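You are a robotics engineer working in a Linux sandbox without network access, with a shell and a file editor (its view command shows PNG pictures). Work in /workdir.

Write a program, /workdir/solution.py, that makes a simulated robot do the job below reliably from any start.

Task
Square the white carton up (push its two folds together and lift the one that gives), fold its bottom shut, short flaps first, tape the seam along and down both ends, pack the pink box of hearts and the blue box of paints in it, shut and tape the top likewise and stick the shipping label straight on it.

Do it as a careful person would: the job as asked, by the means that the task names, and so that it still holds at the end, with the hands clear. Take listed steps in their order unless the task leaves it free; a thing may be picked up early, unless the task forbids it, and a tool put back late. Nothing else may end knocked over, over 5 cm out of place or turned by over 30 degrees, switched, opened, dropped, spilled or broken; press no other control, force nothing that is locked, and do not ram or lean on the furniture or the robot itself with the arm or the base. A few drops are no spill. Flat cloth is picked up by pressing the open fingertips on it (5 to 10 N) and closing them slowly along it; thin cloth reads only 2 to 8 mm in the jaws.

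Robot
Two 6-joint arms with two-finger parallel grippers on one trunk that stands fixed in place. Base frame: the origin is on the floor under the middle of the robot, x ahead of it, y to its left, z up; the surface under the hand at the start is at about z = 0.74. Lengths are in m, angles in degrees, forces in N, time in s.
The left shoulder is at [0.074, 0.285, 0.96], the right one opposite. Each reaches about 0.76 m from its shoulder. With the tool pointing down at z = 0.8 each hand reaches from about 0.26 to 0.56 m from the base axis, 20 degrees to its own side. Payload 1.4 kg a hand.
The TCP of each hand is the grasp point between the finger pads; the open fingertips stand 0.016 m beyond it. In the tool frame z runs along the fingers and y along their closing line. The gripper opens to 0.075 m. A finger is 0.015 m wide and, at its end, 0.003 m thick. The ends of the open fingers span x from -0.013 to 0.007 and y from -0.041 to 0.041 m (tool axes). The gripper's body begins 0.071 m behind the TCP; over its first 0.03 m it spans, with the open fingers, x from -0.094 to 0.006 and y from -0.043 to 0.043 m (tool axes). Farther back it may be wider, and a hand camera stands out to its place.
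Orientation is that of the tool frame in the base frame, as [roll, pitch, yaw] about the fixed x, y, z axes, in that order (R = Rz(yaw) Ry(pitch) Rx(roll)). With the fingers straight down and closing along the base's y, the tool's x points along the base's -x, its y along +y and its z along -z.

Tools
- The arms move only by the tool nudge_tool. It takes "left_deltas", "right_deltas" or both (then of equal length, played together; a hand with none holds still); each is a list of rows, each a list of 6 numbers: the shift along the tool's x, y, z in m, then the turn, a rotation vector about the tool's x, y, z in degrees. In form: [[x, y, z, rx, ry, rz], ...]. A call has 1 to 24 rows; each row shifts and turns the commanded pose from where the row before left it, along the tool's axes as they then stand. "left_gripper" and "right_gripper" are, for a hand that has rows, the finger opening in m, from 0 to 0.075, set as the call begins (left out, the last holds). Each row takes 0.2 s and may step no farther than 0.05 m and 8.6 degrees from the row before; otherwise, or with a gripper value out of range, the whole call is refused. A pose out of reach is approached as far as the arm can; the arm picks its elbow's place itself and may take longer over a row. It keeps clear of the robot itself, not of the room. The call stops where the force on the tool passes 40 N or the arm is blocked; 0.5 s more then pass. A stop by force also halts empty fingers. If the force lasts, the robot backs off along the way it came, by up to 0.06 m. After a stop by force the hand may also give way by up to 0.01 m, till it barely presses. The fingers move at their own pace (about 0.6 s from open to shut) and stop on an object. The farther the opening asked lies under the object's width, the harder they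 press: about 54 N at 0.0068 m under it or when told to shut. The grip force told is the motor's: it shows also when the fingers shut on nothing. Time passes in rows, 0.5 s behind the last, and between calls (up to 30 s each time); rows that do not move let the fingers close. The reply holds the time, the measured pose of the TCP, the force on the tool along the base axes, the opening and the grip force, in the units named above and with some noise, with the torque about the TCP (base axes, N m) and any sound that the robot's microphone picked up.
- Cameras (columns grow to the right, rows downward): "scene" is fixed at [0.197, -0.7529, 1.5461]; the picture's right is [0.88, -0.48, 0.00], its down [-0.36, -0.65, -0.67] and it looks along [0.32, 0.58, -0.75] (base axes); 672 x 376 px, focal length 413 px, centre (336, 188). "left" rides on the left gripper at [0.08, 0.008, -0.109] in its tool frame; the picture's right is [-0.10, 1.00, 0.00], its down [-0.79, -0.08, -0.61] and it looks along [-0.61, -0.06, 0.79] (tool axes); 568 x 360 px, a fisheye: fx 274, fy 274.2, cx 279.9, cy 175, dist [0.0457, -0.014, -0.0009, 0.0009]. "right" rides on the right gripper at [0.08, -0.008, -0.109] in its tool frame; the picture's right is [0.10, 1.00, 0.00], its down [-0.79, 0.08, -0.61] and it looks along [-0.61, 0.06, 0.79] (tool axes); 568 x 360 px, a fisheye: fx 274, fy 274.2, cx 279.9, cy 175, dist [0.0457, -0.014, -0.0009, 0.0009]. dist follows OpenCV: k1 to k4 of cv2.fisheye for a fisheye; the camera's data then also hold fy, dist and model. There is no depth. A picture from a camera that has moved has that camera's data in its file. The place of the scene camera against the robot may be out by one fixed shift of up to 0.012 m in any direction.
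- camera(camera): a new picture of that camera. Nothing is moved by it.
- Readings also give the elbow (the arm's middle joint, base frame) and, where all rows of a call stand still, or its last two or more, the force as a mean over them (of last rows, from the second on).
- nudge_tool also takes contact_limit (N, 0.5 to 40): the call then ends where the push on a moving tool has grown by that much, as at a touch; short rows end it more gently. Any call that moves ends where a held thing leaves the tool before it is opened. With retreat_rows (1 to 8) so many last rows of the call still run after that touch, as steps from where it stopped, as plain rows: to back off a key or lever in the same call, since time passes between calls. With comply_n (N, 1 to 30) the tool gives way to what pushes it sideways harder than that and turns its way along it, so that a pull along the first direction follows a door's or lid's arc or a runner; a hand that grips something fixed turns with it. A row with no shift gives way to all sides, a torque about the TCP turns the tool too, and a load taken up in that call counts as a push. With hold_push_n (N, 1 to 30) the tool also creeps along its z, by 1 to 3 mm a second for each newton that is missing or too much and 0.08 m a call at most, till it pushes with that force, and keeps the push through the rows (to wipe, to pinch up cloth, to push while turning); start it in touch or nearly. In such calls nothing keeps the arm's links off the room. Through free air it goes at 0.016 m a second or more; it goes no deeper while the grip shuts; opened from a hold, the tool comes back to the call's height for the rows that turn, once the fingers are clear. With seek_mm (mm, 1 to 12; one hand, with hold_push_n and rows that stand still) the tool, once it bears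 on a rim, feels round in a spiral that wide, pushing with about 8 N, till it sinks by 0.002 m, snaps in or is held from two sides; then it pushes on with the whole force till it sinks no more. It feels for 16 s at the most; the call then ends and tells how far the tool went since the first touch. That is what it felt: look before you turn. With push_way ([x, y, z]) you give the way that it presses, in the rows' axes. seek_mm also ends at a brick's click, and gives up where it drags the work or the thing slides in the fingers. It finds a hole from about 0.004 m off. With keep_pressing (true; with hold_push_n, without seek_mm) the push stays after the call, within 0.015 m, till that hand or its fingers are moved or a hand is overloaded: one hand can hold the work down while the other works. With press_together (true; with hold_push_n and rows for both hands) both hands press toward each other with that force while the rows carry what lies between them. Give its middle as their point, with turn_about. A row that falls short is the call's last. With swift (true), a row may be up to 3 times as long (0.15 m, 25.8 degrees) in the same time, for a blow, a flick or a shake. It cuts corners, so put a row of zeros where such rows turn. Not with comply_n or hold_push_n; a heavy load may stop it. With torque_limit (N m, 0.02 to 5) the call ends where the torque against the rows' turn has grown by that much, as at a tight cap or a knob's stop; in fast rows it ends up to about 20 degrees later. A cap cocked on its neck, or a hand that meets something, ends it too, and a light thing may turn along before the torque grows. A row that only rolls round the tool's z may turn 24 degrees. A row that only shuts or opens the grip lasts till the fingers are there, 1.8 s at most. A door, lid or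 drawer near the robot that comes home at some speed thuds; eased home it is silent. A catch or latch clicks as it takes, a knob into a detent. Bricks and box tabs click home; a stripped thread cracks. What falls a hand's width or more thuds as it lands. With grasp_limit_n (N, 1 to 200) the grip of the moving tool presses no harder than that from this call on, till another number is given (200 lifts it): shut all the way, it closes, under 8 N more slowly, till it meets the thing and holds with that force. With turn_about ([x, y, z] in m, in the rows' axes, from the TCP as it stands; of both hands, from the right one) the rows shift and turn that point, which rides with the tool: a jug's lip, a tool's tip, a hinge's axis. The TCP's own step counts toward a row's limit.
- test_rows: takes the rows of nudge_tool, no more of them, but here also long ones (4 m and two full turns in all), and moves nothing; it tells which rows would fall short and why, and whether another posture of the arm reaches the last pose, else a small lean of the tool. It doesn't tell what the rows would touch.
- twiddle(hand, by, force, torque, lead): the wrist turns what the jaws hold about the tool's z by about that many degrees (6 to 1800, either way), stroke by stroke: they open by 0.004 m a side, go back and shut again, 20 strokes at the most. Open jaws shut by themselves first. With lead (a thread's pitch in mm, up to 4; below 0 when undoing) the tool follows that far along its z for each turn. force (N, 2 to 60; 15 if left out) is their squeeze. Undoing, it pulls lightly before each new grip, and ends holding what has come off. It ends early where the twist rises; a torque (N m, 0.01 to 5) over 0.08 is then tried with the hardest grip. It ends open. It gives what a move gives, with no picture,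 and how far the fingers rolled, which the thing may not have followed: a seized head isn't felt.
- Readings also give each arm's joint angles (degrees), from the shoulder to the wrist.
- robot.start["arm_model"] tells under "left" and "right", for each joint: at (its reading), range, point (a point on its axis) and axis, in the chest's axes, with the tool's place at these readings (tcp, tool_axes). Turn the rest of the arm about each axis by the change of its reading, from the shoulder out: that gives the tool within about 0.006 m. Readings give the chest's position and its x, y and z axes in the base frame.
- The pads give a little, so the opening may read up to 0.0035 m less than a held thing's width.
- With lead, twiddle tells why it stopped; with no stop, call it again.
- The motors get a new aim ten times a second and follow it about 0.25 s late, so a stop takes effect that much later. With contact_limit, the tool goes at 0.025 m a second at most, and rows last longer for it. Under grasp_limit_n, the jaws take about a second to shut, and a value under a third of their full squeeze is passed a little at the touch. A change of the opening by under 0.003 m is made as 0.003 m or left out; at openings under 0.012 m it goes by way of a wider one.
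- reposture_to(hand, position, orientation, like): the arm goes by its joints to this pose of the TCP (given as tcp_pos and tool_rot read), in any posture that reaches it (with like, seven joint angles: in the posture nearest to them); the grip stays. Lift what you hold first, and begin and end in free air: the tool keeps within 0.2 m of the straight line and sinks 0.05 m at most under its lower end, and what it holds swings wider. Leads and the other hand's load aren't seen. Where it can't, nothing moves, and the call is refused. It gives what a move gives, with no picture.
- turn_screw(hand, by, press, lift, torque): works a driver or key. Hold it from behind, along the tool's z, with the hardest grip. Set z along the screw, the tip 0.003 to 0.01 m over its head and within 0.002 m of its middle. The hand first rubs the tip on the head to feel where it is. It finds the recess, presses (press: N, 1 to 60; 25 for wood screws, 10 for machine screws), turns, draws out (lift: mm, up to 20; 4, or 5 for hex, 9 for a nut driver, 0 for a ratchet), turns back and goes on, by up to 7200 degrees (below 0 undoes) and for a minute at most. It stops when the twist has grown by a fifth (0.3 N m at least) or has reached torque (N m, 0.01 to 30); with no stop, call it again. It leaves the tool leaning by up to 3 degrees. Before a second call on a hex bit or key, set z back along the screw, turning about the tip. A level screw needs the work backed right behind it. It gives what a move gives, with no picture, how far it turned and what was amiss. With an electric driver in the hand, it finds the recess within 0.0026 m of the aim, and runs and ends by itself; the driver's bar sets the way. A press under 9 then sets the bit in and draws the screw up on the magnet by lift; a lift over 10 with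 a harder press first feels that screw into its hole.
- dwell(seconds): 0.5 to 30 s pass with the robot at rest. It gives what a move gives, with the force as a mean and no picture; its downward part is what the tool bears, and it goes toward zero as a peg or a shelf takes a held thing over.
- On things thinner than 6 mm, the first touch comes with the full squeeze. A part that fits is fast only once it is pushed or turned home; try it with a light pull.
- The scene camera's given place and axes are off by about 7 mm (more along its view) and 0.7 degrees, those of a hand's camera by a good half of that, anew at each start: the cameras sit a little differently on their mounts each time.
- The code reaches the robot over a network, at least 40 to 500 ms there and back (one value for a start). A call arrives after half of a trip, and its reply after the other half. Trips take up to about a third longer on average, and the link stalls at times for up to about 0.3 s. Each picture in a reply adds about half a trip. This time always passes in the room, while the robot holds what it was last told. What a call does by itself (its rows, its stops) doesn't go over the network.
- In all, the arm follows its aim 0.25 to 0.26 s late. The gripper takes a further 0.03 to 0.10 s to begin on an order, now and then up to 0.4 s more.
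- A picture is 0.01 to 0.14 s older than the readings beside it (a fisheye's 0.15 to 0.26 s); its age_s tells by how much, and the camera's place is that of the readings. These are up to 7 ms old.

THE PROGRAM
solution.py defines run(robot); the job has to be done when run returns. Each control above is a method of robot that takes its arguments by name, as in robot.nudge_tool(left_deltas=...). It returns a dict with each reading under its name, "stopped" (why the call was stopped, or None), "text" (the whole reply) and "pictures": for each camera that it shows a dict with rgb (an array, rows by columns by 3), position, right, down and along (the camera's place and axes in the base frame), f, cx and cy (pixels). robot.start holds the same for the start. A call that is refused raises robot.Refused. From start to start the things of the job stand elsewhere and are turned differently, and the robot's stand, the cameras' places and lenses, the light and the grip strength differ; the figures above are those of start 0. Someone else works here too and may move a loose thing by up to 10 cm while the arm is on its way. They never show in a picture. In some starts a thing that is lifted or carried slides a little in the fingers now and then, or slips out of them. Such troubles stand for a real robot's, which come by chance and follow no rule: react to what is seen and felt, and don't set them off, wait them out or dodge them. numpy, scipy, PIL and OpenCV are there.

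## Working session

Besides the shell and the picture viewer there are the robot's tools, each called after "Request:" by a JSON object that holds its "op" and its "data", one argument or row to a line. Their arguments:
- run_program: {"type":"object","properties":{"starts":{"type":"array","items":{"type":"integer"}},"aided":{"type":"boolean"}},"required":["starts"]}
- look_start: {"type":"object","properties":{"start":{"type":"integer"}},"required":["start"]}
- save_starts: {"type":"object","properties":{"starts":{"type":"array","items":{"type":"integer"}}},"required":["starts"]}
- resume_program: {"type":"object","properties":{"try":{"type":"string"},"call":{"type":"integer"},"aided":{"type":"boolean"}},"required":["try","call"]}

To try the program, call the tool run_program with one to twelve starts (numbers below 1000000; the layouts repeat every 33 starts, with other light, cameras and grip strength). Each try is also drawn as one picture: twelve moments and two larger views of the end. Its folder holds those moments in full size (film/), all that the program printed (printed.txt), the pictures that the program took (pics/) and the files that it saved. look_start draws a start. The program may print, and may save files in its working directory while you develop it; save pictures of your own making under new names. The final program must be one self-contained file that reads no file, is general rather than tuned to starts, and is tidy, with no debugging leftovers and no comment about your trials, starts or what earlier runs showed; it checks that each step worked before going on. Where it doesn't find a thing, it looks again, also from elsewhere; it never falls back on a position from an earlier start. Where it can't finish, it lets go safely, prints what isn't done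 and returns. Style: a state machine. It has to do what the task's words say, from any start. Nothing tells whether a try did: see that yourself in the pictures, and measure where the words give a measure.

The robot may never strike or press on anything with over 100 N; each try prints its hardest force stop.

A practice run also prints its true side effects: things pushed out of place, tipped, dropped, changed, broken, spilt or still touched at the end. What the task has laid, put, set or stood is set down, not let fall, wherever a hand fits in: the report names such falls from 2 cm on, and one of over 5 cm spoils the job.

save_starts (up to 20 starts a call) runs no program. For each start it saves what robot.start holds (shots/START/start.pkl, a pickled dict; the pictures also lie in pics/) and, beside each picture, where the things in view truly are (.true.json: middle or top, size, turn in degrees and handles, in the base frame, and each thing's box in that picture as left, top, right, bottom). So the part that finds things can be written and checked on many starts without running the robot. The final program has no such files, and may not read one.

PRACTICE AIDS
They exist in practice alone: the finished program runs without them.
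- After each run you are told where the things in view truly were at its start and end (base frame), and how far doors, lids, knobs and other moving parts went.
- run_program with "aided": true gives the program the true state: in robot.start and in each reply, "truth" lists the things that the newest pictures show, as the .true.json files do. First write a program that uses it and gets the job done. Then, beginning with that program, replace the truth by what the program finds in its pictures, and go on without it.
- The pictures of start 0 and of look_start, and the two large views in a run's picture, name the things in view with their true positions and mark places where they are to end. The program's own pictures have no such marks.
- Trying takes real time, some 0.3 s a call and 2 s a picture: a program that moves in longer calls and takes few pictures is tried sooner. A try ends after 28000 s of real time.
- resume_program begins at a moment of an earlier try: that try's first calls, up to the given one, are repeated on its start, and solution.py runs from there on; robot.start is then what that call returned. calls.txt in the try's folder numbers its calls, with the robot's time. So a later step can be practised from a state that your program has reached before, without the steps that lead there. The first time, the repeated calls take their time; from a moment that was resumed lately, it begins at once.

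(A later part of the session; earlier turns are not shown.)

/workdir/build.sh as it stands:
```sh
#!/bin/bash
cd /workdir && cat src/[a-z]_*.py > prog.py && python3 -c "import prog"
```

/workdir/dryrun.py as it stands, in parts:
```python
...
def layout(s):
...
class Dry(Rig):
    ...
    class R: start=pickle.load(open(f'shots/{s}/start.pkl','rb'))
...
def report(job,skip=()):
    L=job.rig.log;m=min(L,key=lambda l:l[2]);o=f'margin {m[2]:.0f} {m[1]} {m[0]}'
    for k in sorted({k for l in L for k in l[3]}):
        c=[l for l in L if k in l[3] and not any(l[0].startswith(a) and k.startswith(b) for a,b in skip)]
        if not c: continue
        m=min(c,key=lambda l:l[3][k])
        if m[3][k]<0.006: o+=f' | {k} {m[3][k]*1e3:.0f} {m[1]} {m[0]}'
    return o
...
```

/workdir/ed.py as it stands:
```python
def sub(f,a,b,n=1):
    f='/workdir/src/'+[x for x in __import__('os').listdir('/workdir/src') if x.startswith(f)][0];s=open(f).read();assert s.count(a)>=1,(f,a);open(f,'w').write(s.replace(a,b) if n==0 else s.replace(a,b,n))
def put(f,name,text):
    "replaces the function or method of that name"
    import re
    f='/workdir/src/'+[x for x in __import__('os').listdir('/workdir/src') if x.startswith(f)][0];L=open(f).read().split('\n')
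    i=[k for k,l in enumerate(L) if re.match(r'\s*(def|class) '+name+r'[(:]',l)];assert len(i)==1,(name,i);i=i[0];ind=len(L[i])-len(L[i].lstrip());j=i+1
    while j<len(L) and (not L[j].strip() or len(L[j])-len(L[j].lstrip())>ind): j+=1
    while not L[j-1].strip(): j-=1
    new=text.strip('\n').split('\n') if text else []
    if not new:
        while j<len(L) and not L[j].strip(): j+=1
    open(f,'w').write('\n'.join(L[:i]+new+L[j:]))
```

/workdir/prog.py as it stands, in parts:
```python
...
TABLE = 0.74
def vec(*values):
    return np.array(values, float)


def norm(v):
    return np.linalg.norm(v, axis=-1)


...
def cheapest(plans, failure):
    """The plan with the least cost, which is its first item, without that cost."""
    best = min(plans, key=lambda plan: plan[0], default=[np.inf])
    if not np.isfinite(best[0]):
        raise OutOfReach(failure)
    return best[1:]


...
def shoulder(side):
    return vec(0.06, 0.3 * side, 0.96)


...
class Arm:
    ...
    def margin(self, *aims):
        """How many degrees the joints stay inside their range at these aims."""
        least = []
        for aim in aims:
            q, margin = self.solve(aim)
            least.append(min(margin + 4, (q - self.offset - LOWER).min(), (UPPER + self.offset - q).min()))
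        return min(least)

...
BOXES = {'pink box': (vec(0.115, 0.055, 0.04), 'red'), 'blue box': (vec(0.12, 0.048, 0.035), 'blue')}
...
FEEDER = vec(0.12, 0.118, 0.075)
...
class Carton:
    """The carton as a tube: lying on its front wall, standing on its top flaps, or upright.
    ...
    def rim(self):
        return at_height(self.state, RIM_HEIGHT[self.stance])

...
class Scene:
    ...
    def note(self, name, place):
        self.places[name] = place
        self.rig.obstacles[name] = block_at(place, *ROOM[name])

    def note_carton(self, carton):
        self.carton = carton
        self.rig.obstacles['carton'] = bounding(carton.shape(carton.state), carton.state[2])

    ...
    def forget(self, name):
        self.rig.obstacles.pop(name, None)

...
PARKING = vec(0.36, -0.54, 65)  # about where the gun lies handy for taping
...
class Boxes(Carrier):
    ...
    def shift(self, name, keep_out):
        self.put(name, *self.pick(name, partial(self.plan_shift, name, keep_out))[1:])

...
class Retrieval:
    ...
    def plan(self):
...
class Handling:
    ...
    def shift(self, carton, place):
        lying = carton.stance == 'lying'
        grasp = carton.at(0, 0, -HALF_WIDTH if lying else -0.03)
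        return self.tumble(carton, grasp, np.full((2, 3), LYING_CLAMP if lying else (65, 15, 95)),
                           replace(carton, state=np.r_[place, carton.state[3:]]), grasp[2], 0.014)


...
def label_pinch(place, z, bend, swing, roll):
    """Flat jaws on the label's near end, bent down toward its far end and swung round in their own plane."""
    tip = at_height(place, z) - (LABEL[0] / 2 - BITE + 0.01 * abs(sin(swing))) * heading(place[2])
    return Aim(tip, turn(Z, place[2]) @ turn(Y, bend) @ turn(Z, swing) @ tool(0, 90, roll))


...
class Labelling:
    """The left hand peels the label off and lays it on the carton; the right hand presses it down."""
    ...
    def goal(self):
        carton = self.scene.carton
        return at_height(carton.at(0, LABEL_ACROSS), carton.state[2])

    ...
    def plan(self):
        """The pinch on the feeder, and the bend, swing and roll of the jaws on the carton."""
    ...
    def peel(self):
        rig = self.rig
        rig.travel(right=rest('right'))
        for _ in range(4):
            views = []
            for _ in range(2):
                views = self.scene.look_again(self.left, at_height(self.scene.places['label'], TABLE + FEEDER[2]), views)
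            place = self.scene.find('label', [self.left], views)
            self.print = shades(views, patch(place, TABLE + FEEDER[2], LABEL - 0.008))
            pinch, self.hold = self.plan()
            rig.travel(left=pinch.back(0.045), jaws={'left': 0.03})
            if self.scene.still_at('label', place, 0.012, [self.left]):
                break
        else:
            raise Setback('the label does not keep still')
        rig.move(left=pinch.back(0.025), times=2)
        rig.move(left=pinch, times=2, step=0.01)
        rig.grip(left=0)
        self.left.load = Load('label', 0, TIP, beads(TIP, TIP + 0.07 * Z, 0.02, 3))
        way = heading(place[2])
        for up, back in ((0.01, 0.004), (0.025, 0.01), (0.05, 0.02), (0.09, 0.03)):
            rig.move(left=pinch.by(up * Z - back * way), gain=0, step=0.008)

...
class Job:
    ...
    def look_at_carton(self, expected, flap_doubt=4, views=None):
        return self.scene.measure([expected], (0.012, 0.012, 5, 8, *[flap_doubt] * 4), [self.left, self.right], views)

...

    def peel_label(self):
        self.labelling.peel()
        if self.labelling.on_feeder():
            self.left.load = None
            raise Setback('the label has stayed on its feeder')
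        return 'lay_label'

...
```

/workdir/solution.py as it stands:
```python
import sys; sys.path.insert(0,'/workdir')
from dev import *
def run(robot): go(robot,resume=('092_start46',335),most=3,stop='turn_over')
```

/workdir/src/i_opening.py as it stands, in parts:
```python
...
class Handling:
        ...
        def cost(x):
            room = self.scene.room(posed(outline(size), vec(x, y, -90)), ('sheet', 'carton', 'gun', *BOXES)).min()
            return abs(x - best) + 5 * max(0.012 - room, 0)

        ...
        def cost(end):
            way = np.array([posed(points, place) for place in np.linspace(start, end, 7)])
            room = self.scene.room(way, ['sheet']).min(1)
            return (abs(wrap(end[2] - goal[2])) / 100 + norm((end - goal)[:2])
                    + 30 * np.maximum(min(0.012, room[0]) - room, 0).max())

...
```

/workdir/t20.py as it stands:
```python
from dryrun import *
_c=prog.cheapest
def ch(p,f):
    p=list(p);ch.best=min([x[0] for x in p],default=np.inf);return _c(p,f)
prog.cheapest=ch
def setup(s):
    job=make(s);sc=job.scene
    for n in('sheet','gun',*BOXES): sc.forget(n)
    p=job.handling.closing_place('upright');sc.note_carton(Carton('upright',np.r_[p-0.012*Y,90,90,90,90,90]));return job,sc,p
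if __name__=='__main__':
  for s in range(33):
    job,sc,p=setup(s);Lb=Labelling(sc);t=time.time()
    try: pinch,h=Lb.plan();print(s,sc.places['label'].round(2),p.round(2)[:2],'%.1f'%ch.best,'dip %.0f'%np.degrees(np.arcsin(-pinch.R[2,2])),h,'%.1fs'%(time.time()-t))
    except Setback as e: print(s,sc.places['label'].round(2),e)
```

```bash
cd /workdir && cat src/i_opening.py | sed -n 196,260p; cat > x2.py <<'EOF'
from t20 import *
for s in (2,23,15,13):
    job,sc,p=setup(s);print(s,sc.front,sc.places['label'].round(2))
    for x in (0.45,0.40,0.36):
        o=[]
        for y in (-0.2,-0.16,-0.12,-0.08,0,0.06,0.12):
            sc.note_carton(Carton('upright',np.r_[x,y,-88,90,90,90,90,90]));Lb=Labelling(sc)
            try: pinch,h=Lb.plan();o.append('%.1f d%.0f s%d'%(ch.best,np.degrees(np.arcsin(-pinch.R[2,2])),h[1]))
            except Setback as e: o.append('-')
        print('  ',x,' | '.join(o))
    sc.forget('carton')
    for sw in (-50,-40,-30,-20): print('   ',sw,[round(float(job.left.margin(label_pinch(sc.places['label'],TABLE+FEEDER[2],b,sw,-90)))) for b in (15,25,35,45)],[round(float(Lb.cost(label_pinch(sc.places['label'],TABLE+FEEDER[2],b,sw,-90),'label')),1) for b in (15,25,35,45)])
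EOF
python3 x2.py
```

```text
            room = self.rig.room(arm.spheres(np.array([arm.solve(aim)[0] for aim in aims]), 0), ['carton']).min()
            return max(11 - arm.margin(*aims), 0) / 4 + 100 * max(0.008 - room, 0) + norm(change / reach) / 2

        reach = vec(35, 35, 4, 50)
        poses = changed(*refine(cost, np.zeros(4), -reach, reach, self.rig.random)[0])
        if arm.margin(*(clamp(arm.side, *place, *pose) for *place, pose in zip(middles, axes, poses))) < -5:
            raise Setback('the carton is out of reach')
        return poses

    def tumble(self, carton, grasp, poses, goal, height, lift):
        """Lifts the carton by its end walls, turns it through poses of the clamp, and sets it down as the goal."""
        rig, landing, last = self.rig, at_height(goal.state, height), len(poses) + 1
        shares = np.r_[0, np.linspace(0, 1, len(poses)), 1][:, None]
        middles, axes = grasp + shares * (landing - grasp), unit(carton.u + shares * (goal.u - carton.u))
        middles[1:last, 2] = height + lift
        poses = {name: self.suited(arm, middles, axes, np.vstack([poses[0], poses, poses[-1]]))
                 for name, arm in rig.arms.items()}

        def both(k, out, force=0.0, up=0.0, splay=0.0):
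            return {name: clamp(side, middles[k] + up * Z, axes[k], *poses[name][k] + splay * Y, out, force)
                    for name, side in SIDES.items()}

        rig.travel(**both(0, 0.025, up=0.01, splay=10), jaws=dict.fromkeys(SIDES, 0))
        rig.move(**both(0, 0.01), times=2)
        for force in (3, 7):
            rig.move(**both(0, 0, force), gain=0)
        out = norm(self.left.point() - self.right.point()) / 2 - HALF_LENGTH
        if abs(out) > 0.012:
            raise Setback('the carton is not between the hands')
        self.scene.carton_to_be = goal
        rig.move(**both(1, out, 7), gain=0, step=0.015)
        for first in range(2, last, 5):
            rig.move(**in_step(*(both(k, out, 7) for k in range(first, min(first + 5, last)))), gain=0, step=0.015)
        for up in (0.012, -0.008):
            rig.move(**both(last, out, 7, up), gain=0, step=0.015)
        rig.move(**both(last, 0.01), free=True)
        rig.move(**in_step(both(last, 0.03), both(last, 0.05, up=0.03, splay=12)), free=True)
        self.scene.carton_to_be = carton
        self.scene.note_carton(goal)
        return goal

    def stand_up(self, tube):
        """Stands the lying tube on its top flaps, which point away from the robot."""
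        place = self.closing_place('bottom up')
        if place[0] > self.turning_place()[0] + 0.02:
            place = self.turning_place() - 0.04 * Y
        return self.tumble(tube, at_height(tube.at(HALF_WIDTH * cos(tube.state[3])), TABLE + HALF_WIDTH),
                           np.linspace(LYING_CLAMP, (65, 15, 61), 11), Carton('bottom up', np.r_[place, tube.state[3:]]),
                           TABLE + SHEET[1] / 2 + 0.002, 0.042)

    def turn_over(self, carton):
        return self.tumble(carton, carton.at(0, 0, -0.07), np.linspace((37, 15, 10), (70, 15, 153), 21),
                           Carton('upright', np.r_[self.packing_place(), 90, ALL_UP]), TABLE + 0.073, 0.082)

    def shift(self, carton, place):
        lying = carton.stance == 'lying'
        grasp = carton.at(0, 0, -HALF_WIDTH if lying else -0.03)
        return self.tumble(carton, grasp, np.full((2, 3), LYING_CLAMP if lying else (65, 15, 95)),
                           replace(carton, state=np.r_[place, carton.state[3:]]), grasp[2], 0.014)
2 0.247 [ 0.61 -0.   30.  ]
   0.45 - | - | - | - | - | - | -
   0.4 6.5 d17 s-30 | 6.1 d17 s-30 | 10.3 d13 s-30 | 14.8 d17 s-30 | - | - | -
   0.36 4.9 d17 s-30 | 4.9 d17 s-30 | 8.8 d13 s-30 | 11.5 d17 s-30 | 12.9 d17 s-30 | 14.3 d13 s-30 | -
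    -50 [15, 6, -2, -9] [0.3, 0.6, inf, inf]
    -40 [13, 4, -4, -12] [0.0, 0.9, inf, inf]
    -30 [10, 0, -9, -15] [0.3, inf, inf, inf]
    -20 [5, -6, -15, -21] [inf, inf, inf, inf]
23 0.29600000000000015 [ 0.68 -0.02 28.64]
   0.45 6.7 d14 s-20 | 9.2 d14 s-20 | 13.4 d14 s-20 | 14.0 d14 s-20 | 15.2 d14 s-20 | - | -
   0.4 3.8 d14 s-20 | 4.8 d17 s-30 | 7.2 d17 s-30 | 10.3 d14 s-20 | 10.3 d14 s-20 | 10.8 d14 s-20 | 8.8 d14 s-20
   0.36 3.7 d13 s-30 | 3.7 d13 s-30 | 5.2 d17 s-30 | 7.3 d17 s-30 | 8.1 d17 s-30 | 8.4 d14 s-20 | 8.0 d14 s-20
    -50 [15, 7, 0, -7] [0.0, 0.5, inf, inf]
    -40 [14, 6, -2, -9] [0.0, 0.7, inf, inf]
    -30 [12, 3, -5, -12] [0.1, inf, inf, inf]
    -20 [9, -2, -10, -16] [0.5, inf, inf, inf]
15 0.3440000000000002 [ 0.7   0.05 24.28]
   0.45 3.5 d14 s-20 | 4.0 d19 s-20 | 4.0 d19 s-20 | 6.2 d14 s-20 | 11.4 d14 s-20 | 11.8 d20 s-10 | 12.2 d20 s-10
   0.4 3.3 d15 s-10 | 3.3 d15 s-10 | 3.3 d15 s-10 | 3.3 d14 s-20 | 5.0 d23 s-20 | 5.6 d23 s-20 | 6.6 d20 s-10
   0.36 3.3 d15 s-10 | 3.3 d15 s-10 | 3.3 d15 s-10 | 3.3 d14 s-20 | 4.2 d20 s-10 | 4.2 d20 s-10 | 4.2 d20 s-10
    -50 [18, 11, 5, -1] [0.0, 0.1, 0.7, inf]
    -40 [17, 11, 4, -1] [0.0, 0.1, 0.8, inf]
    -30 [16, 9, 2, -3] [0.0, 0.4, inf, inf]
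    -20 [14, 6, -1, -6] [0.0, 0.7, inf, inf]
13 0.267 [ 0.63  0.05 15.  ]
   0.45 3.0 d15 s-10 | 3.7 d19 s-20 | 4.3 d23 s-20 | 4.9 d19 s-20 | 12.5 d33 s-20 | 13.7 d25 s-10 | 13.6 d25 s-10
   0.4 3.0 d15 s-10 | 3.9 d13 s-30 | 4.3 d23 s-20 | 4.3 d23 s-20 | 7.6 d33 s-20 | 9.2 d33 s-20 | 10.3 d25 s-10
   0.36 2.9 d15 s0 | 3.5 d15 s0 | 3.7 d19 s-20 | 3.7 d19 s-20 | 5.5 d28 s-20 | 5.5 d33 s-20 | 6.4 d33 s-20
    -50 [17, 14, 9, 5] [0.2, 0.0, 0.3, 0.7]
    -40 [17, 14, 9, 4] [0.2, 0.0, 0.3, 0.8]
    -30 [18, 12, 7, 3] [0.0, 0.0, 0.5, inf]
    -20 [17, 10, 4, 0] [0.0, 0.3, 0.9, inf]
```

```bash
cd /workdir && cat > x1.py <<'EOF'
from ed import *
put('k','plan','''
    def plans(self):
        """Costs, each with a pinch on the feeder, and the bend, swing and roll of the jaws on the carton."""
        for swing, roll in product(range(-40, 41, 10), (90, -90)):
            taking = [(self.cost(aim, 'label') + bend / 15, aim) for bend in range(15, 61, 5)
                      for aim in [label_pinch(self.scene.places['label'], TABLE + FEEDER[2], bend, swing, roll)]]
            laying = [(self.cost(label_pinch(self.goal(), self.scene.carton.rim[2], bend, swing, roll), 'carton')
                       + bend / 15, bend) for bend in range(25, 51, 5)]
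            (cost, pinch), (more, bend) = min(taking, key=lambda pair: pair[0]), min(laying)
            yield cost + more + abs(swing) / 30, pinch, (bend, swing, roll)

    def better_place(self):
        """Where the carton is to go if it stands in the hand's way to the label, or None."""
        carton, nearest, costs = self.scene.carton, max(self.scene.front + 0.06, 0.36), {}
        for place in [None, *product((nearest, nearest + 0.04), (-0.11, -0.15), (-88, -100))]:
            self.scene.note_carton(replace(carton, state=np.r_[place, carton.state[3:]]) if place else carton)
            costs[place] = min(plan[0] for plan in self.plans()) + (1.5 - 10 * place[1] if place else 0)
        self.scene.note_carton(carton)
        return min(costs, key=costs.get)
''')
sub('k',"pinch, self.hold = self.plan()","pinch, self.hold = cheapest(self.plans(), 'the label is out of reach')")
sub('z',"""    def peel_label(self):
""","""    def peel_label(self):
        place = self.labelling.better_place()
        if place:
            self.look_at_carton(self.handling.shift(self.scene.carton, vec(*place)), 2)
            return 'peel_label'
""")
EOF
python3 x1.py && ./build.sh; cat > x2.py <<'EOF'
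from t20 import *
for s in range(33):
    job,sc,p=setup(s);Lb=Labelling(sc);pl=Lb.better_place()
    if pl:
        sc.note('gun',PARKING);job.rig.log=[];sc.note_carton(job.handling.shift(sc.carton,vec(*pl)));print(s,pl,min(p[0] for p in Lb.plans()),Lb.better_place(),report(job))
EOF
python3 x2.py; tail -4 dryrun.py; python3 -c "
from dryrun import *
for s in range(33):
    tp,tb,lf=layout(s);print(s,[ (n[0],tp[n].round(2).tolist(),round(float(norm((tp[n]-shoulder(1))[:2])),2)) for n in BOXES if norm((tp[n]-shoulder(1))[:2])>0.5])
" | grep -v '\[\]'
```

```text
2 (0.36, -0.15, -88) 4.927827933331796 None margin 10 r tumble:2172 | gun -8 r tumble:2171
23 (0.36, -0.15, -88) 3.74056191648896 None margin 10 r tumble:2172 | gun -8 r tumble:2171
        while st and st!=sys.argv[1] and len(seq)<60: seq.append(st);st=job.enter(st)
    except Setback as e: print('SETBACK',st,e)
    P=job.scene.places
    print(s,'%.0fs'%(time.time()-t),seq.count('clear_work_place')-1,seq.count('place_sheet')-1,np.round([job.scene.front,job.scene.left_end],2),*(P[k].round(2) for k in('sheet','pink box','blue box')),report(job,[('pick','pink'),('pick','blue'),('pick','gun'),('let_go','table'),('pick','table')]))
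15 [('p', [0.51, 0.03, 164.2], 0.52)]
16 [('p', [0.49, 0.02, 174.0], 0.51)]
17 [('b', [0.71, 0.01, 100.74], 0.71)]
24 [('p', [0.51, 0.02, -4.0], 0.52)]
28 [('p', [0.5, 0.01, 8.0], 0.53)]
```

```bash
cd /workdir; ./rs "" "" "most=4"; cat solution.py
```

```text
import sys; sys.path.insert(0,'/workdir')
from dev import *
def run(robot): go(robot,most=4)
```

Request:
{"op": "run_program", "data": {
  "starts": [48,49,51,52,53,54,55,56,57,58,59,68],
  "aided": true
}}

```text
start 48: the program ran to its end; ended at 1265 s after 688 calls; force stops 0; side effects: ro label on the floor; picture: runs/101_start48/film.png
truly, at the start (base frame, m): white carton middle [0.533, -0.163, 0.742], turned -100.0 degrees; pink box of hearts middle [0.51, 0.025, 0.76], turned -106.0 degrees; white carton inside top [0.489, -0.156, 0.813], turned -100.0 degrees; blue box of paints middle [0.448, 0.193, 0.757], turned -60.0 degrees; shipping label middle [0.702, 0.046, 0.815], turned -66.0 degrees; white carton front bottom flap middle [0.448, -0.149, 0.742], turned to 0.0 degrees (shut 90.0, open 0.0); white carton left bottom flap middle [0.457, -0.12, 0.748], turned to 0.0 degrees (shut 90.0, open 0.0); white carton back bottom flap middle [0.424, -0.287, 0.751], turned to 0.0 degrees (shut 90.0, open 0.0); white carton right bottom flap middle [0.423, -0.317, 0.744], turned to -0.0 degrees (shut 90.0, open 0.0); white carton left wall middle [0.538, -0.134, 0.748], turned to 2.0 degrees (shut 90.0, open 0.0); white carton back wall middle [0.509, -0.301, 0.751], turned to 178.0 degrees (shut 90.0, open 0.0); white carton left top flap middle [0.619, -0.148, 0.748], turned to 0.0 degrees (shut 90.0, open 0.0); white carton front top flap middle [0.618, -0.178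, 0.742], turned to 0.0 degrees (shut 90.0, open 0.0); white carton back top flap middle [0.594, -0.316, 0.751], turned to 0.0 degrees (shut 90.0, open 0.0)
truly, at the end (base frame, m): 
truly, parts that move: white carton front bottom flap turns from 90 (shut) to 0 (open) degrees: 0 at the start, -1.8 to 90.3 on the way, 90 at the end; white carton left bottom flap turns from 90 (shut) to 0 (open) degrees: 0 at the start, 0 to 112.5 on the way, 89.7 at the end; white carton back bottom flap turns from 90 (shut) to 0 (open) degrees: 0 at the start, -1.5 to 90.3 on the way, 89.9 at the end; white carton right bottom flap turns from 90 (shut) to 0 (open) degrees: -0 at the start, -0 to 121.4 on the way, 89.7 at the end; white carton left wall turns from 90 (shut) to 0 (open) degrees: 2 at the start, 2 to 135 on the way, 89.9 at the end; white carton back wall turns from 90 (shut) to 0 (open) degrees: 178 at the start, 45 to 178 on the way, 90.1 at the end; white carton left top flap turns from 90 (shut) to 0 (open) degrees: 0 at the start, -0.1 to 102.8 on the way, 89.8 at the end; white carton front top flap turns from 90 (shut) to 0 (open) degrees: 0 at the start, -0.6 to 90.3 on the way, 90.2 at the end
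clear_work_place: the pink box slipped out of the hand
open_sheet: the flat carton does not keep still
Tape at the bottom, on the right wall, the seam and the left wall: [0.061 0.199 0.059] m
Tape at the top, on the right wall, the seam and the left wall: [0.08  0.199 0.08 ] m
peel_label: the label does not keep still
peel_label: the label has stayed on its feeder

start 49: the program ran to its end; ended at 1149 s after 590 calls; force stops 0; side effects: none; picture: runs/101_start49/film.png
truly, at the start (base frame, m): white carton middle [0.479, -0.17, 0.742], turned -90.0 degrees; pink box of hearts middle [0.492, 0.023, 0.76], turned 84.0 degrees; white carton inside top [0.434, -0.17, 0.813], turned -90.0 degrees; blue box of paints middle [0.346, 0.023, 0.757], turned -22.0 degrees; shipping label middle [0.637, 0.07, 0.815], turned -90.0 degrees; white carton back bottom flap middle [0.393, -0.31, 0.751], turned to 0.0 degrees (shut 90.0, open 0.0); white carton front bottom flap middle [0.393, -0.17, 0.742], turned to 0.0 degrees (shut 90.0, open 0.0); white carton left bottom flap middle [0.397, -0.14, 0.748], turned to 0.0 degrees (shut 90.0, open 0.0); white carton back wall middle [0.479, -0.31, 0.751], turned to 178.0 degrees (shut 90.0, open 0.0); white carton left wall middle [0.479, -0.14, 0.748], turned to 2.0 degrees (shut 90.0, open 0.0); white carton back top flap middle [0.565, -0.31, 0.751], turned to 0.0 degrees (shut 90.0, open 0.0); white carton front top flap middle [0.565, -0.17, 0.742], turned to 0.0 degrees (shut 90.0, open 0.0); white carton left top flap middle [0.561, -0.14, 0.748], turned to 0.0 degrees (shut 90.0, open 0.0); red tape gun middle [0.508, -0.556, 0.769], turned 10.0 degrees
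truly, at the end (base frame, m): white carton middle [0.518, -0.074, 0.792], turned -86.0 degrees; shipping label middle [0.416, -0.087, 0.845], turned -175.0 degrees; white carton right top flap middle [0.451, -0.145, 0.839], turned to 89.9 degrees (shut 90.0, open 0.0); white carton right wall middle [0.454, -0.181, 0.792], turned to 89.9 degrees (shut 90.0, open 0.0); white carton back top flap middle [0.41, -0.082, 0.843], turned to 90.2 degrees (shut 90.0, open 0.0); white carton back wall middle [0.375, -0.085, 0.792], turned to 90.1 degrees (shut 90.0, open 0.0); white carton front top flap middle [0.482, -0.077, 0.843], turned to 90.1 degrees (shut 90.0, open 0.0); red tape gun middle [0.513, -0.557, 0.769], turned 10.0 degrees; white carton left top flap middle [0.441, -0.013, 0.839], turned to 89.9 degrees (shut 90.0, open 0.0); white carton left wall middle [0.439, 0.022, 0.792], turned to 89.9 degrees (shut 90.0, open 0.0)
truly, parts that move: white carton back bottom flap turns from 90 (shut) to 0 (open) degrees: 0 at the start, -1.5 to 90.3 on the way, 90 at the end; white carton front bottom flap turns from 90 (shut) to 0 (open) degrees: 0 at the start, -2.5 to 90.3 on the way, 90 at the end; white carton left bottom flap turns from 90 (shut) to 0 (open) degrees: 0 at the start, 0 to 125.7 on the way, 89.7 at the end; white carton back wall turns from 90 (shut) to 0 (open) degrees: 178 at the start, 45 to 178 on the way, 90.1 at the end; white carton left wall turns from 90 (shut) to 0 (open) degrees: 2 at the start, 2 to 135 on the way, 89.9 at the end; white carton back top flap turns from 90 (shut) to 0 (open) degrees: 0 at the start, -0.4 to 90.3 on the way, 90.2 at the end; white carton front top flap turns from 90 (shut) to 0 (open) degrees: 0 at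 the start, -1.7 to 90.3 on the way, 90.1 at the end; white carton left top flap turns from 90 (shut) to 0 (open) degrees: 0 at the start, -1.3 to 102.8 on the way, 89.9 at the end
Tape at the bottom, on the right wall, the seam and the left wall: [0.059 0.199 0.058] m
Tape at the top, on the right wall, the seam and the left wall: [0.08  0.199 0.08 ] m
The label is turned by -1 degrees and lies 0.005 m from its goal.
The job is done.

start 51: the program ran to its end; ended at 1256 s after 606 calls; force stops 0; side effects: none; picture: runs/101_start51/film.png
truly, at the start (base frame, m): white carton middle [0.378, -0.111, 0.742], turned -94.0 degrees; pink box of hearts middle [0.339, 0.121, 0.76], turned 117.0 degrees; white carton inside top [0.334, -0.108, 0.813], turned -94.0 degrees; blue box of paints middle [0.488, 0.243, 0.757], turned -82.0 degrees; shipping label middle [0.629, 0.124, 0.815], turned -79.0 degrees; white carton left bottom flap middle [0.298, -0.076, 0.748], turned to 0.0 degrees (shut 90.0, open 0.0); white carton front bottom flap middle [0.292, -0.105, 0.742], turned to 0.0 degrees (shut 90.0, open 0.0); white carton left wall middle [0.38, -0.081, 0.748], turned to 2.0 degrees (shut 90.0, open 0.0); white carton back bottom flap middle [0.283, -0.245, 0.751], turned to 0.0 degrees (shut 90.0, open 0.0); white carton back wall middle [0.37, -0.25, 0.751], turned to 178.0 degrees (shut 90.0, open 0.0); white carton left top flap middle [0.463, -0.086, 0.748], turned to 0.0 degrees (shut 90.0, open 0.0); white carton front top flap middle [0.465, -0.116, 0.742], turned to 0.0 degrees (shut 90.0, open 0.0); label feeder middle [0.662, 0.13, 0.777], turned -79.0 degrees; white carton back top flap middle [0.456, -0.256, 0.751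], turned to 0.0 degrees (shut 90.0, open 0.0)
truly, at the end (base frame, m): white carton middle [0.513, -0.071, 0.792], turned -83.0 degrees; shipping label middle [0.413, -0.084, 0.845], turned -174.0 degrees; white carton right top flap middle [0.449, -0.145, 0.839], turned to 89.8 degrees (shut 90.0, open 0.0); white carton right wall middle [0.453, -0.181, 0.792], turned to 89.9 degrees (shut 90.0, open 0.0); red tape gun middle [0.452, -0.463, 0.769], turned 21.0 degrees; white carton back top flap middle [0.406, -0.084, 0.843], turned to 90.1 degrees (shut 90.0, open 0.0); white carton back wall middle [0.37, -0.088, 0.792], turned to 90.1 degrees (shut 90.0, open 0.0); white carton front top flap middle [0.478, -0.075, 0.843], turned to 90.1 degrees (shut 90.0, open 0.0); white carton left top flap middle [0.434, -0.014, 0.839], turned to 89.8 degrees (shut 90.0, open 0.0); white carton left wall middle [0.43, 0.022, 0.792], turned to 89.9 degrees (shut 90.0, open 0.0); label feeder middle [0.662, 0.13, 0.777], turned -79.0 degrees
truly, parts that move: white carton left bottom flap turns from 90 (shut) to 0 (open) degrees: 0 at the start, 0 to 127.9 on the way, 89.7 at the end; white carton front bottom flap turns from 90 (shut) to 0 (open) degrees: 0 at the start, -0.1 to 90.3 on the way, 90 at the end; white carton left wall turns from 90 (shut) to 0 (open) degrees: 2 at the start, 2 to 135 on the way, 89.9 at the end; white carton back bottom flap turns from 90 (shut) to 0 (open) degrees: 0 at the start, -0.1 to 90.3 on the way, 90 at the end; white carton back wall turns from 90 (shut) to 0 (open) degrees: 178 at the start, 45 to 178 on the way, 90.1 at the end; white carton left top flap turns from 90 (shut) to 0 (open) degrees: 0 at the start, -1.6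 to 102.8 on the way, 89.8 at the end; white carton front top flap turns from 90 (shut) to 0 (open) degrees: 0 at the start, -0.7 to 90.3 on the way, 90.1 at the end; white carton back top flap turns from 90 (shut) to 0 (open) degrees: 0 at the start, 0 to 90.3 on the way, 90.1 at the end
Tape at the bottom, on the right wall, the seam and the left wall: [0.061 0.199 0.059] m
Tape at the top, on the right wall, the seam and the left wall: [0.08  0.199 0.08 ] m
The label is turned by 0 degrees and lies 0.001 m from its goal.
The job is done.

start 52: the program ran to its end; ended at 546 s after 282 calls; force stops 0; side effects: none; picture: runs/101_start52/film.png
truly, at the start (base frame, m): white carton middle [0.379, -0.12, 0.742], turned -90.0 degrees; pink box of hearts middle [0.346, 0.061, 0.76], turned 40.0 degrees; white carton inside top [0.334, -0.12, 0.813], turned -90.0 degrees; blue box of paints middle [0.244, 0.161, 0.757], turned 7.0 degrees; shipping label middle [0.537, 0.12, 0.815], turned -90.0 degrees; white carton front bottom flap middle [0.293, -0.12, 0.742], turned to 0.0 degrees (shut 90.0, open 0.0); white carton left bottom flap middle [0.297, -0.09, 0.748], turned to 0.0 degrees (shut 90.0, open 0.0); white carton back bottom flap middle [0.293, -0.26, 0.751], turned to 0.0 degrees (shut 90.0, open 0.0); white carton left wall middle [0.379, -0.09, 0.748], turned to 2.0 degrees (shut 90.0, open 0.0); white carton back wall middle [0.379, -0.26, 0.751], turned to 178.0 degrees (shut 90.0, open 0.0); white carton right bottom flap middle [0.297, -0.29, 0.744], turned to -0.0 degrees (shut 90.0, open 0.0); white carton right wall middle [0.379, -0.29, 0.744], turned to 2.0 degrees (shut 90.0, open 0.0); white carton left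 top flap middle [0.461, -0.09, 0.748], turned to 0.0 degrees (shut 90.0, open 0.0); label feeder middle [0.57, 0.12, 0.777], turned -90.0 degrees; white carton front top flap middle [0.465, -0.12, 0.742], turned to 0.0 degrees (shut 90.0, open 0.0); white carton back top flap middle [0.465, -0.26, 0.751], turned to 0.0 degrees (shut 90.0, open 0.0)
truly, at the end (base frame, m): white carton middle [0.498, -0.111, 0.861], turned -39.0 degrees; pink box of hearts middle [0.372, 0.34, 0.76], turned 36.0 degrees; white carton inside top [0.544, -0.056, 0.906], turned -39.0 degrees; blue box of paints middle [0.272, 0.34, 0.757], turned 37.0 degrees; shipping label middle [0.537, 0.12, 0.815], turned -90.0 degrees; white carton front bottom flap middle [0.513, -0.093, 0.939], turned to 40.1 degrees (shut 90.0, open 0.0); white carton left bottom flap middle [0.493, -0.015, 0.91], turned to 86.8 degrees (shut 90.0, open 0.0); white carton left wall middle [0.466, 0.008, 0.861], turned to 88.9 degrees (shut 90.0, open 0.0); white carton back bottom flap middle [0.583, -0.012, 0.945], turned to 22.0 degrees (shut 90.0, open 0.0); white carton right bottom flap middle [0.596, -0.098, 0.912], turned to 84.5 degrees (shut 90.0, open 0.0); white carton back wall middle [0.591, -0.001, 0.861], turned to 91.1 degrees (shut 90.0, open 0.0); white carton left top flap middle [0.466, 0.008, 0.779], turned to 1.1 degrees (shut 90.0, open 0.0); white carton right wall middle [0.624, -0.121, 0.861], turned to 88.9 degrees (shut 90.0, open 0.0); white carton front top flap middle [0.498, -0.111, 0.775], turned to -0.4 degrees (shut 90.0, open 0.0); label feeder middle [0.57, 0.12, 0.777], turned -90.0 degrees; white carton right top flap middle [0.623, -0.121, 0.779], turned to -0.0 degrees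 (shut 90.0, open 0.0)
truly, parts that move: white carton front bottom flap turns from 90 (shut) to 0 (open) degrees: 0 at the start, -7.9 to 90.3 on the way, 40.1 at the end; white carton left bottom flap turns from 90 (shut) to 0 (open) degrees: 0 at the start, 0 to 112.2 on the way, 86.8 at the end; white carton back bottom flap turns from 90 (shut) to 0 (open) degrees: 0 at the start, -4.2 to 60.5 on the way, 22 at the end; white carton left wall turns from 90 (shut) to 0 (open) degrees: 2 at the start, 2 to 135.1 on the way, 88.9 at the end; white carton back wall turns from 90 (shut) to 0 (open) degrees: 178 at the start, 45 to 178 on the way, 91.1 at the end; white carton right bottom flap turns from 90 (shut) to 0 (open) degrees: -0 at the start, -0.3 to 126.3 on the way, 84.5 at the end; white carton right wall turns from 90 (shut) to 0 (open) degrees: 2 at the start, 2 to 135.1 on the way, 88.9 at the end; white carton left top flap turns from 90 (shut) to 0 (open) degrees: 0 at the start, 0 to 1.2 on the way, 1.1 at the end
press_long_flaps: a hand fell short of its way
press_long_flaps: the carton is not as expected
place_carton: the carton is out of reach
place_carton: the carton is out of reach

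start 53: the program ran to its end; ended at 1369 s after 642 calls; force stops 0; side effects: none; picture: runs/101_start53/film.png
truly, at the start (base frame, m): white carton middle [0.515, -0.11, 0.742], turned -90.0 degrees; pink box of hearts middle [0.469, 0.082, 0.76], turned 75.0 degrees; white carton inside top [0.47, -0.11, 0.813], turned -90.0 degrees; blue box of paints middle [0.464, 0.224, 0.757], turned -33.0 degrees; shipping label middle [0.714, 0.042, 0.815], turned -97.0 degrees; white carton front bottom flap middle [0.429, -0.11, 0.742], turned to 0.0 degrees (shut 90.0, open 0.0); white carton left bottom flap middle [0.432, -0.08, 0.748], turned to 0.0 degrees (shut 90.0, open 0.0); white carton back bottom flap middle [0.429, -0.25, 0.751], turned to 0.0 degrees (shut 90.0, open 0.0); white carton left wall middle [0.515, -0.08, 0.748], turned to 2.0 degrees (shut 90.0, open 0.0); white carton back wall middle [0.515, -0.25, 0.751], turned to 178.0 degrees (shut 90.0, open 0.0); white carton left top flap middle [0.597, -0.08, 0.748], turned to 0.0 degrees (shut 90.0, open 0.0); white carton front top flap middle [0.601, -0.11, 0.742], turned to 0.0 degrees (shut 90.0, open 0.0); white carton back top flap middle [0.601, -0.25, 0.751], turned to 0.0 degrees (shut 90.0, open 0.0)
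truly, at the end (base frame, m): white carton middle [0.529, -0.08, 0.792], turned -85.0 degrees; shipping label middle [0.429, -0.09, 0.845], turned -174.0 degrees; white carton right top flap middle [0.462, -0.152, 0.839], turned to 89.7 degrees (shut 90.0, open 0.0); white carton right wall middle [0.465, -0.188, 0.792], turned to 89.8 degrees (shut 90.0, open 0.0); white carton back top flap middle [0.421, -0.089, 0.843], turned to 90.0 degrees (shut 90.0, open 0.0); white carton back wall middle [0.385, -0.092, 0.792], turned to 90.2 degrees (shut 90.0, open 0.0); white carton front top flap middle [0.493, -0.083, 0.843], turned to 90.0 degrees (shut 90.0, open 0.0); white carton left top flap middle [0.452, -0.02, 0.839], turned to 89.7 degrees (shut 90.0, open 0.0); red tape gun middle [0.624, -0.466, 0.769], turned 8.0 degrees; white carton left wall middle [0.449, 0.015, 0.792], turned to 89.8 degrees (shut 90.0, open 0.0)
truly, parts that move: white carton front bottom flap turns from 90 (shut) to 0 (open) degrees: 0 at the start, -1.5 to 90.3 on the way, 90 at the end; white carton left bottom flap turns from 90 (shut) to 0 (open) degrees: 0 at the start, 0 to 123 on the way, 89.7 at the end; white carton back bottom flap turns from 90 (shut) to 0 (open) degrees: 0 at the start, -1.5 to 90.3 on the way, 90 at the end; white carton left wall turns from 90 (shut) to 0 (open) degrees: 2 at the start, 2 to 135 on the way, 89.8 at the end; white carton back wall turns from 90 (shut) to 0 (open) degrees: 178 at the start, 45 to 178 on the way, 90.2 at the end; white carton left top flap turns from 90 (shut) to 0 (open) degrees: 0 at the start, 0 to 102.9 on the way, 89.7 at the end; white carton front top flap turns from 90 (shut) to 0 (open) degrees: 0 at the start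, -0.6 to 90.3 on the way, 90 at the end; white carton back top flap turns from 90 (shut) to 0 (open) degrees: 0 at the start, 0 to 90.3 on the way, 90 at the end
open_sheet: the flat carton does not keep still
Tape at the bottom, on the right wall, the seam and the left wall: [0.056 0.199 0.061] m
Tape at the top, on the right wall, the seam and the left wall: [0.08  0.199 0.08 ] m
The label is turned by 0 degrees and lies 0.002 m from its goal.
The job is done.

start 54: the program ran to its end; ended at 1240 s after 634 calls; force stops 0; side effects: ro label is still touched; picture: runs/101_start54/film.png
truly, at the start (base frame, m): pink box of hearts middle [0.444, 0.098, 0.76], turned -116.0 degrees; white carton inside top [0.566, -0.089, 0.813], turned 178.0 degrees; blue box of paints middle [0.437, 0.304, 0.757], turned 85.0 degrees; shipping label middle [0.683, 0.155, 0.815], turned -104.0 degrees; white carton right wall middle [0.394, -0.128, 0.744], turned to 2.0 degrees (shut 90.0, open 0.0); white carton right top flap middle [0.391, -0.21, 0.744], turned to -0.0 degrees (shut 90.0, open 0.0); white carton back wall middle [0.424, -0.129, 0.751], turned to 178.0 degrees (shut 90.0, open 0.0); white carton back top flap middle [0.421, -0.215, 0.751], turned to 0.0 degrees (shut 90.0, open 0.0); white carton right bottom flap middle [0.397, -0.045, 0.744], turned to -0.0 degrees (shut 90.0, open 0.0); white carton back bottom flap middle [0.427, -0.043, 0.751], turned to 0.0 degrees (shut 90.0, open 0.0); white carton front top flap middle [0.561, -0.22, 0.742], turned to 0.0 degrees (shut 90.0, open 0.0); white carton left wall middle [0.594, -0.135, 0.748], turned to 2.0 degrees (shut 90.0, open 0.0); white carton left top flap middle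 [0.591, -0.217, 0.748], turned to 0.0 degrees (shut 90.0, open 0.0); white carton front bottom flap middle [0.567, -0.047, 0.742], turned to 0.0 degrees (shut 90.0, open 0.0); white carton left bottom flap middle [0.597, -0.052, 0.748], turned to 0.0 degrees (shut 90.0, open 0.0); red tape gun middle [0.51, -0.485, 0.769], turned 6.0 degrees
truly, at the end (base frame, m): white carton middle [0.516, -0.077, 0.792], turned -85.0 degrees; shipping label middle [0.665, 0.282, 0.844], turned 81.0 degrees; label feeder middle [0.715, 0.147, 0.777], turned -104.0 degrees; white carton right top flap middle [0.45, -0.149, 0.839], turned to 89.9 degrees (shut 90.0, open 0.0); white carton right wall middle [0.453, -0.185, 0.792], turned to 89.7 degrees (shut 90.0, open 0.0); red tape gun middle [0.358, -0.554, 0.769], turned 63.0 degrees; white carton back top flap middle [0.409, -0.087, 0.843], turned to 90.1 degrees (shut 90.0, open 0.0); white carton back wall middle [0.373, -0.09, 0.792], turned to 90.3 degrees (shut 90.0, open 0.0); white carton front top flap middle [0.481, -0.08, 0.843], turned to 90.2 degrees (shut 90.0, open 0.0); white carton left wall middle [0.436, 0.018, 0.792], turned to 89.7 degrees (shut 90.0, open 0.0)
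truly, parts that move: white carton right wall turns from 90 (shut) to 0 (open) degrees: 2 at the start, 2 to 135 on the way, 89.7 at the end; white carton right top flap turns from 90 (shut) to 0 (open) degrees: -0 at the start, -0 to 102.9 on the way, 89.9 at the end; white carton back wall turns from 90 (shut) to 0 (open) degrees: 178 at the start, 45 to 178 on the way, 90.3 at the end; white carton back top flap turns from 90 (shut) to 0 (open) degrees: 0 at the start, -1.7 to 90.3 on the way, 90.1 at the end; white carton right bottom flap turns from 90 (shut) to 0 (open) degrees: -0 at the start, -0.1 to 124 on the way, 89.7 at the end; white carton back bottom flap turns from 90 (shut) to 0 (open) degrees: 0 at the start, -0.8 to 90.3 on the way, 90 at the end; white carton front top flap turns from 90 (shut) to 0 (open) degrees: 0 at the start, -0.5 to 90.3 on the way, 90.2 at the end; white carton left wall turns from 90 (shut) to 0 (open) degrees: 2 at the start, 2 to 135 on the way, 89.7 at the end
Tape at the bottom, on the right wall, the seam and the left wall: [0.059 0.199 0.066] m
Tape at the top, on the right wall, the seam and the left wall: [0.08  0.199 0.08 ] m
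peel_label: the label has stayed on its feeder
peel_label: the label was not found
peel_label: the label was not found
peel_label: the label was not found

start 55: the program ran to its end; ended at 515 s after 280 calls; force stops 1, the hardest at 40 N; side effects: ro carton back bottom is still touched; ro carton front bottom is still touched; ro gun is still touched; ro gun does not stay where it was left; picture: runs/101_start55/film.png
truly, at the start (base frame, m): white carton middle [0.319, -0.073, 0.742], turned -73.0 degrees; pink box of hearts middle [0.316, 0.127, 0.76], turned 25.0 degrees; white carton inside top [0.276, -0.086, 0.813], turned -73.0 degrees; blue box of paints middle [0.473, 0.169, 0.757], turned -120.0 degrees; shipping label middle [0.603, 0.083, 0.815], turned -78.0 degrees; white carton left bottom flap middle [0.231, -0.068, 0.748], turned to 0.0 degrees (shut 90.0, open 0.0); white carton left wall middle [0.31, -0.044, 0.748], turned to 2.0 degrees (shut 90.0, open 0.0); white carton front bottom flap middle [0.236, -0.098, 0.742], turned to 0.0 degrees (shut 90.0, open 0.0); white carton back bottom flap middle [0.278, -0.232, 0.751], turned to 0.0 degrees (shut 90.0, open 0.0); white carton back wall middle [0.36, -0.207, 0.751], turned to 178.0 degrees (shut 90.0, open 0.0); white carton left top flap middle [0.389, -0.02, 0.748], turned to 0.0 degrees (shut 90.0, open 0.0); white carton front top flap middle [0.401, -0.047, 0.742], turned to 0.0 degrees (shut 90.0, open 0.0); white carton right bottom flap middle [0.29, -0.26, 0.744], turned to -0.0 degrees (shut 90.0, open 0.0); white carton right wall middle [0.369, -0.236, 0.744], turned to 2.0 degrees (shut 90.0, open 0.0); white carton back top flap middle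 [0.443, -0.181, 0.751], turned to 0.0 degrees (shut 90.0, open 0.0)
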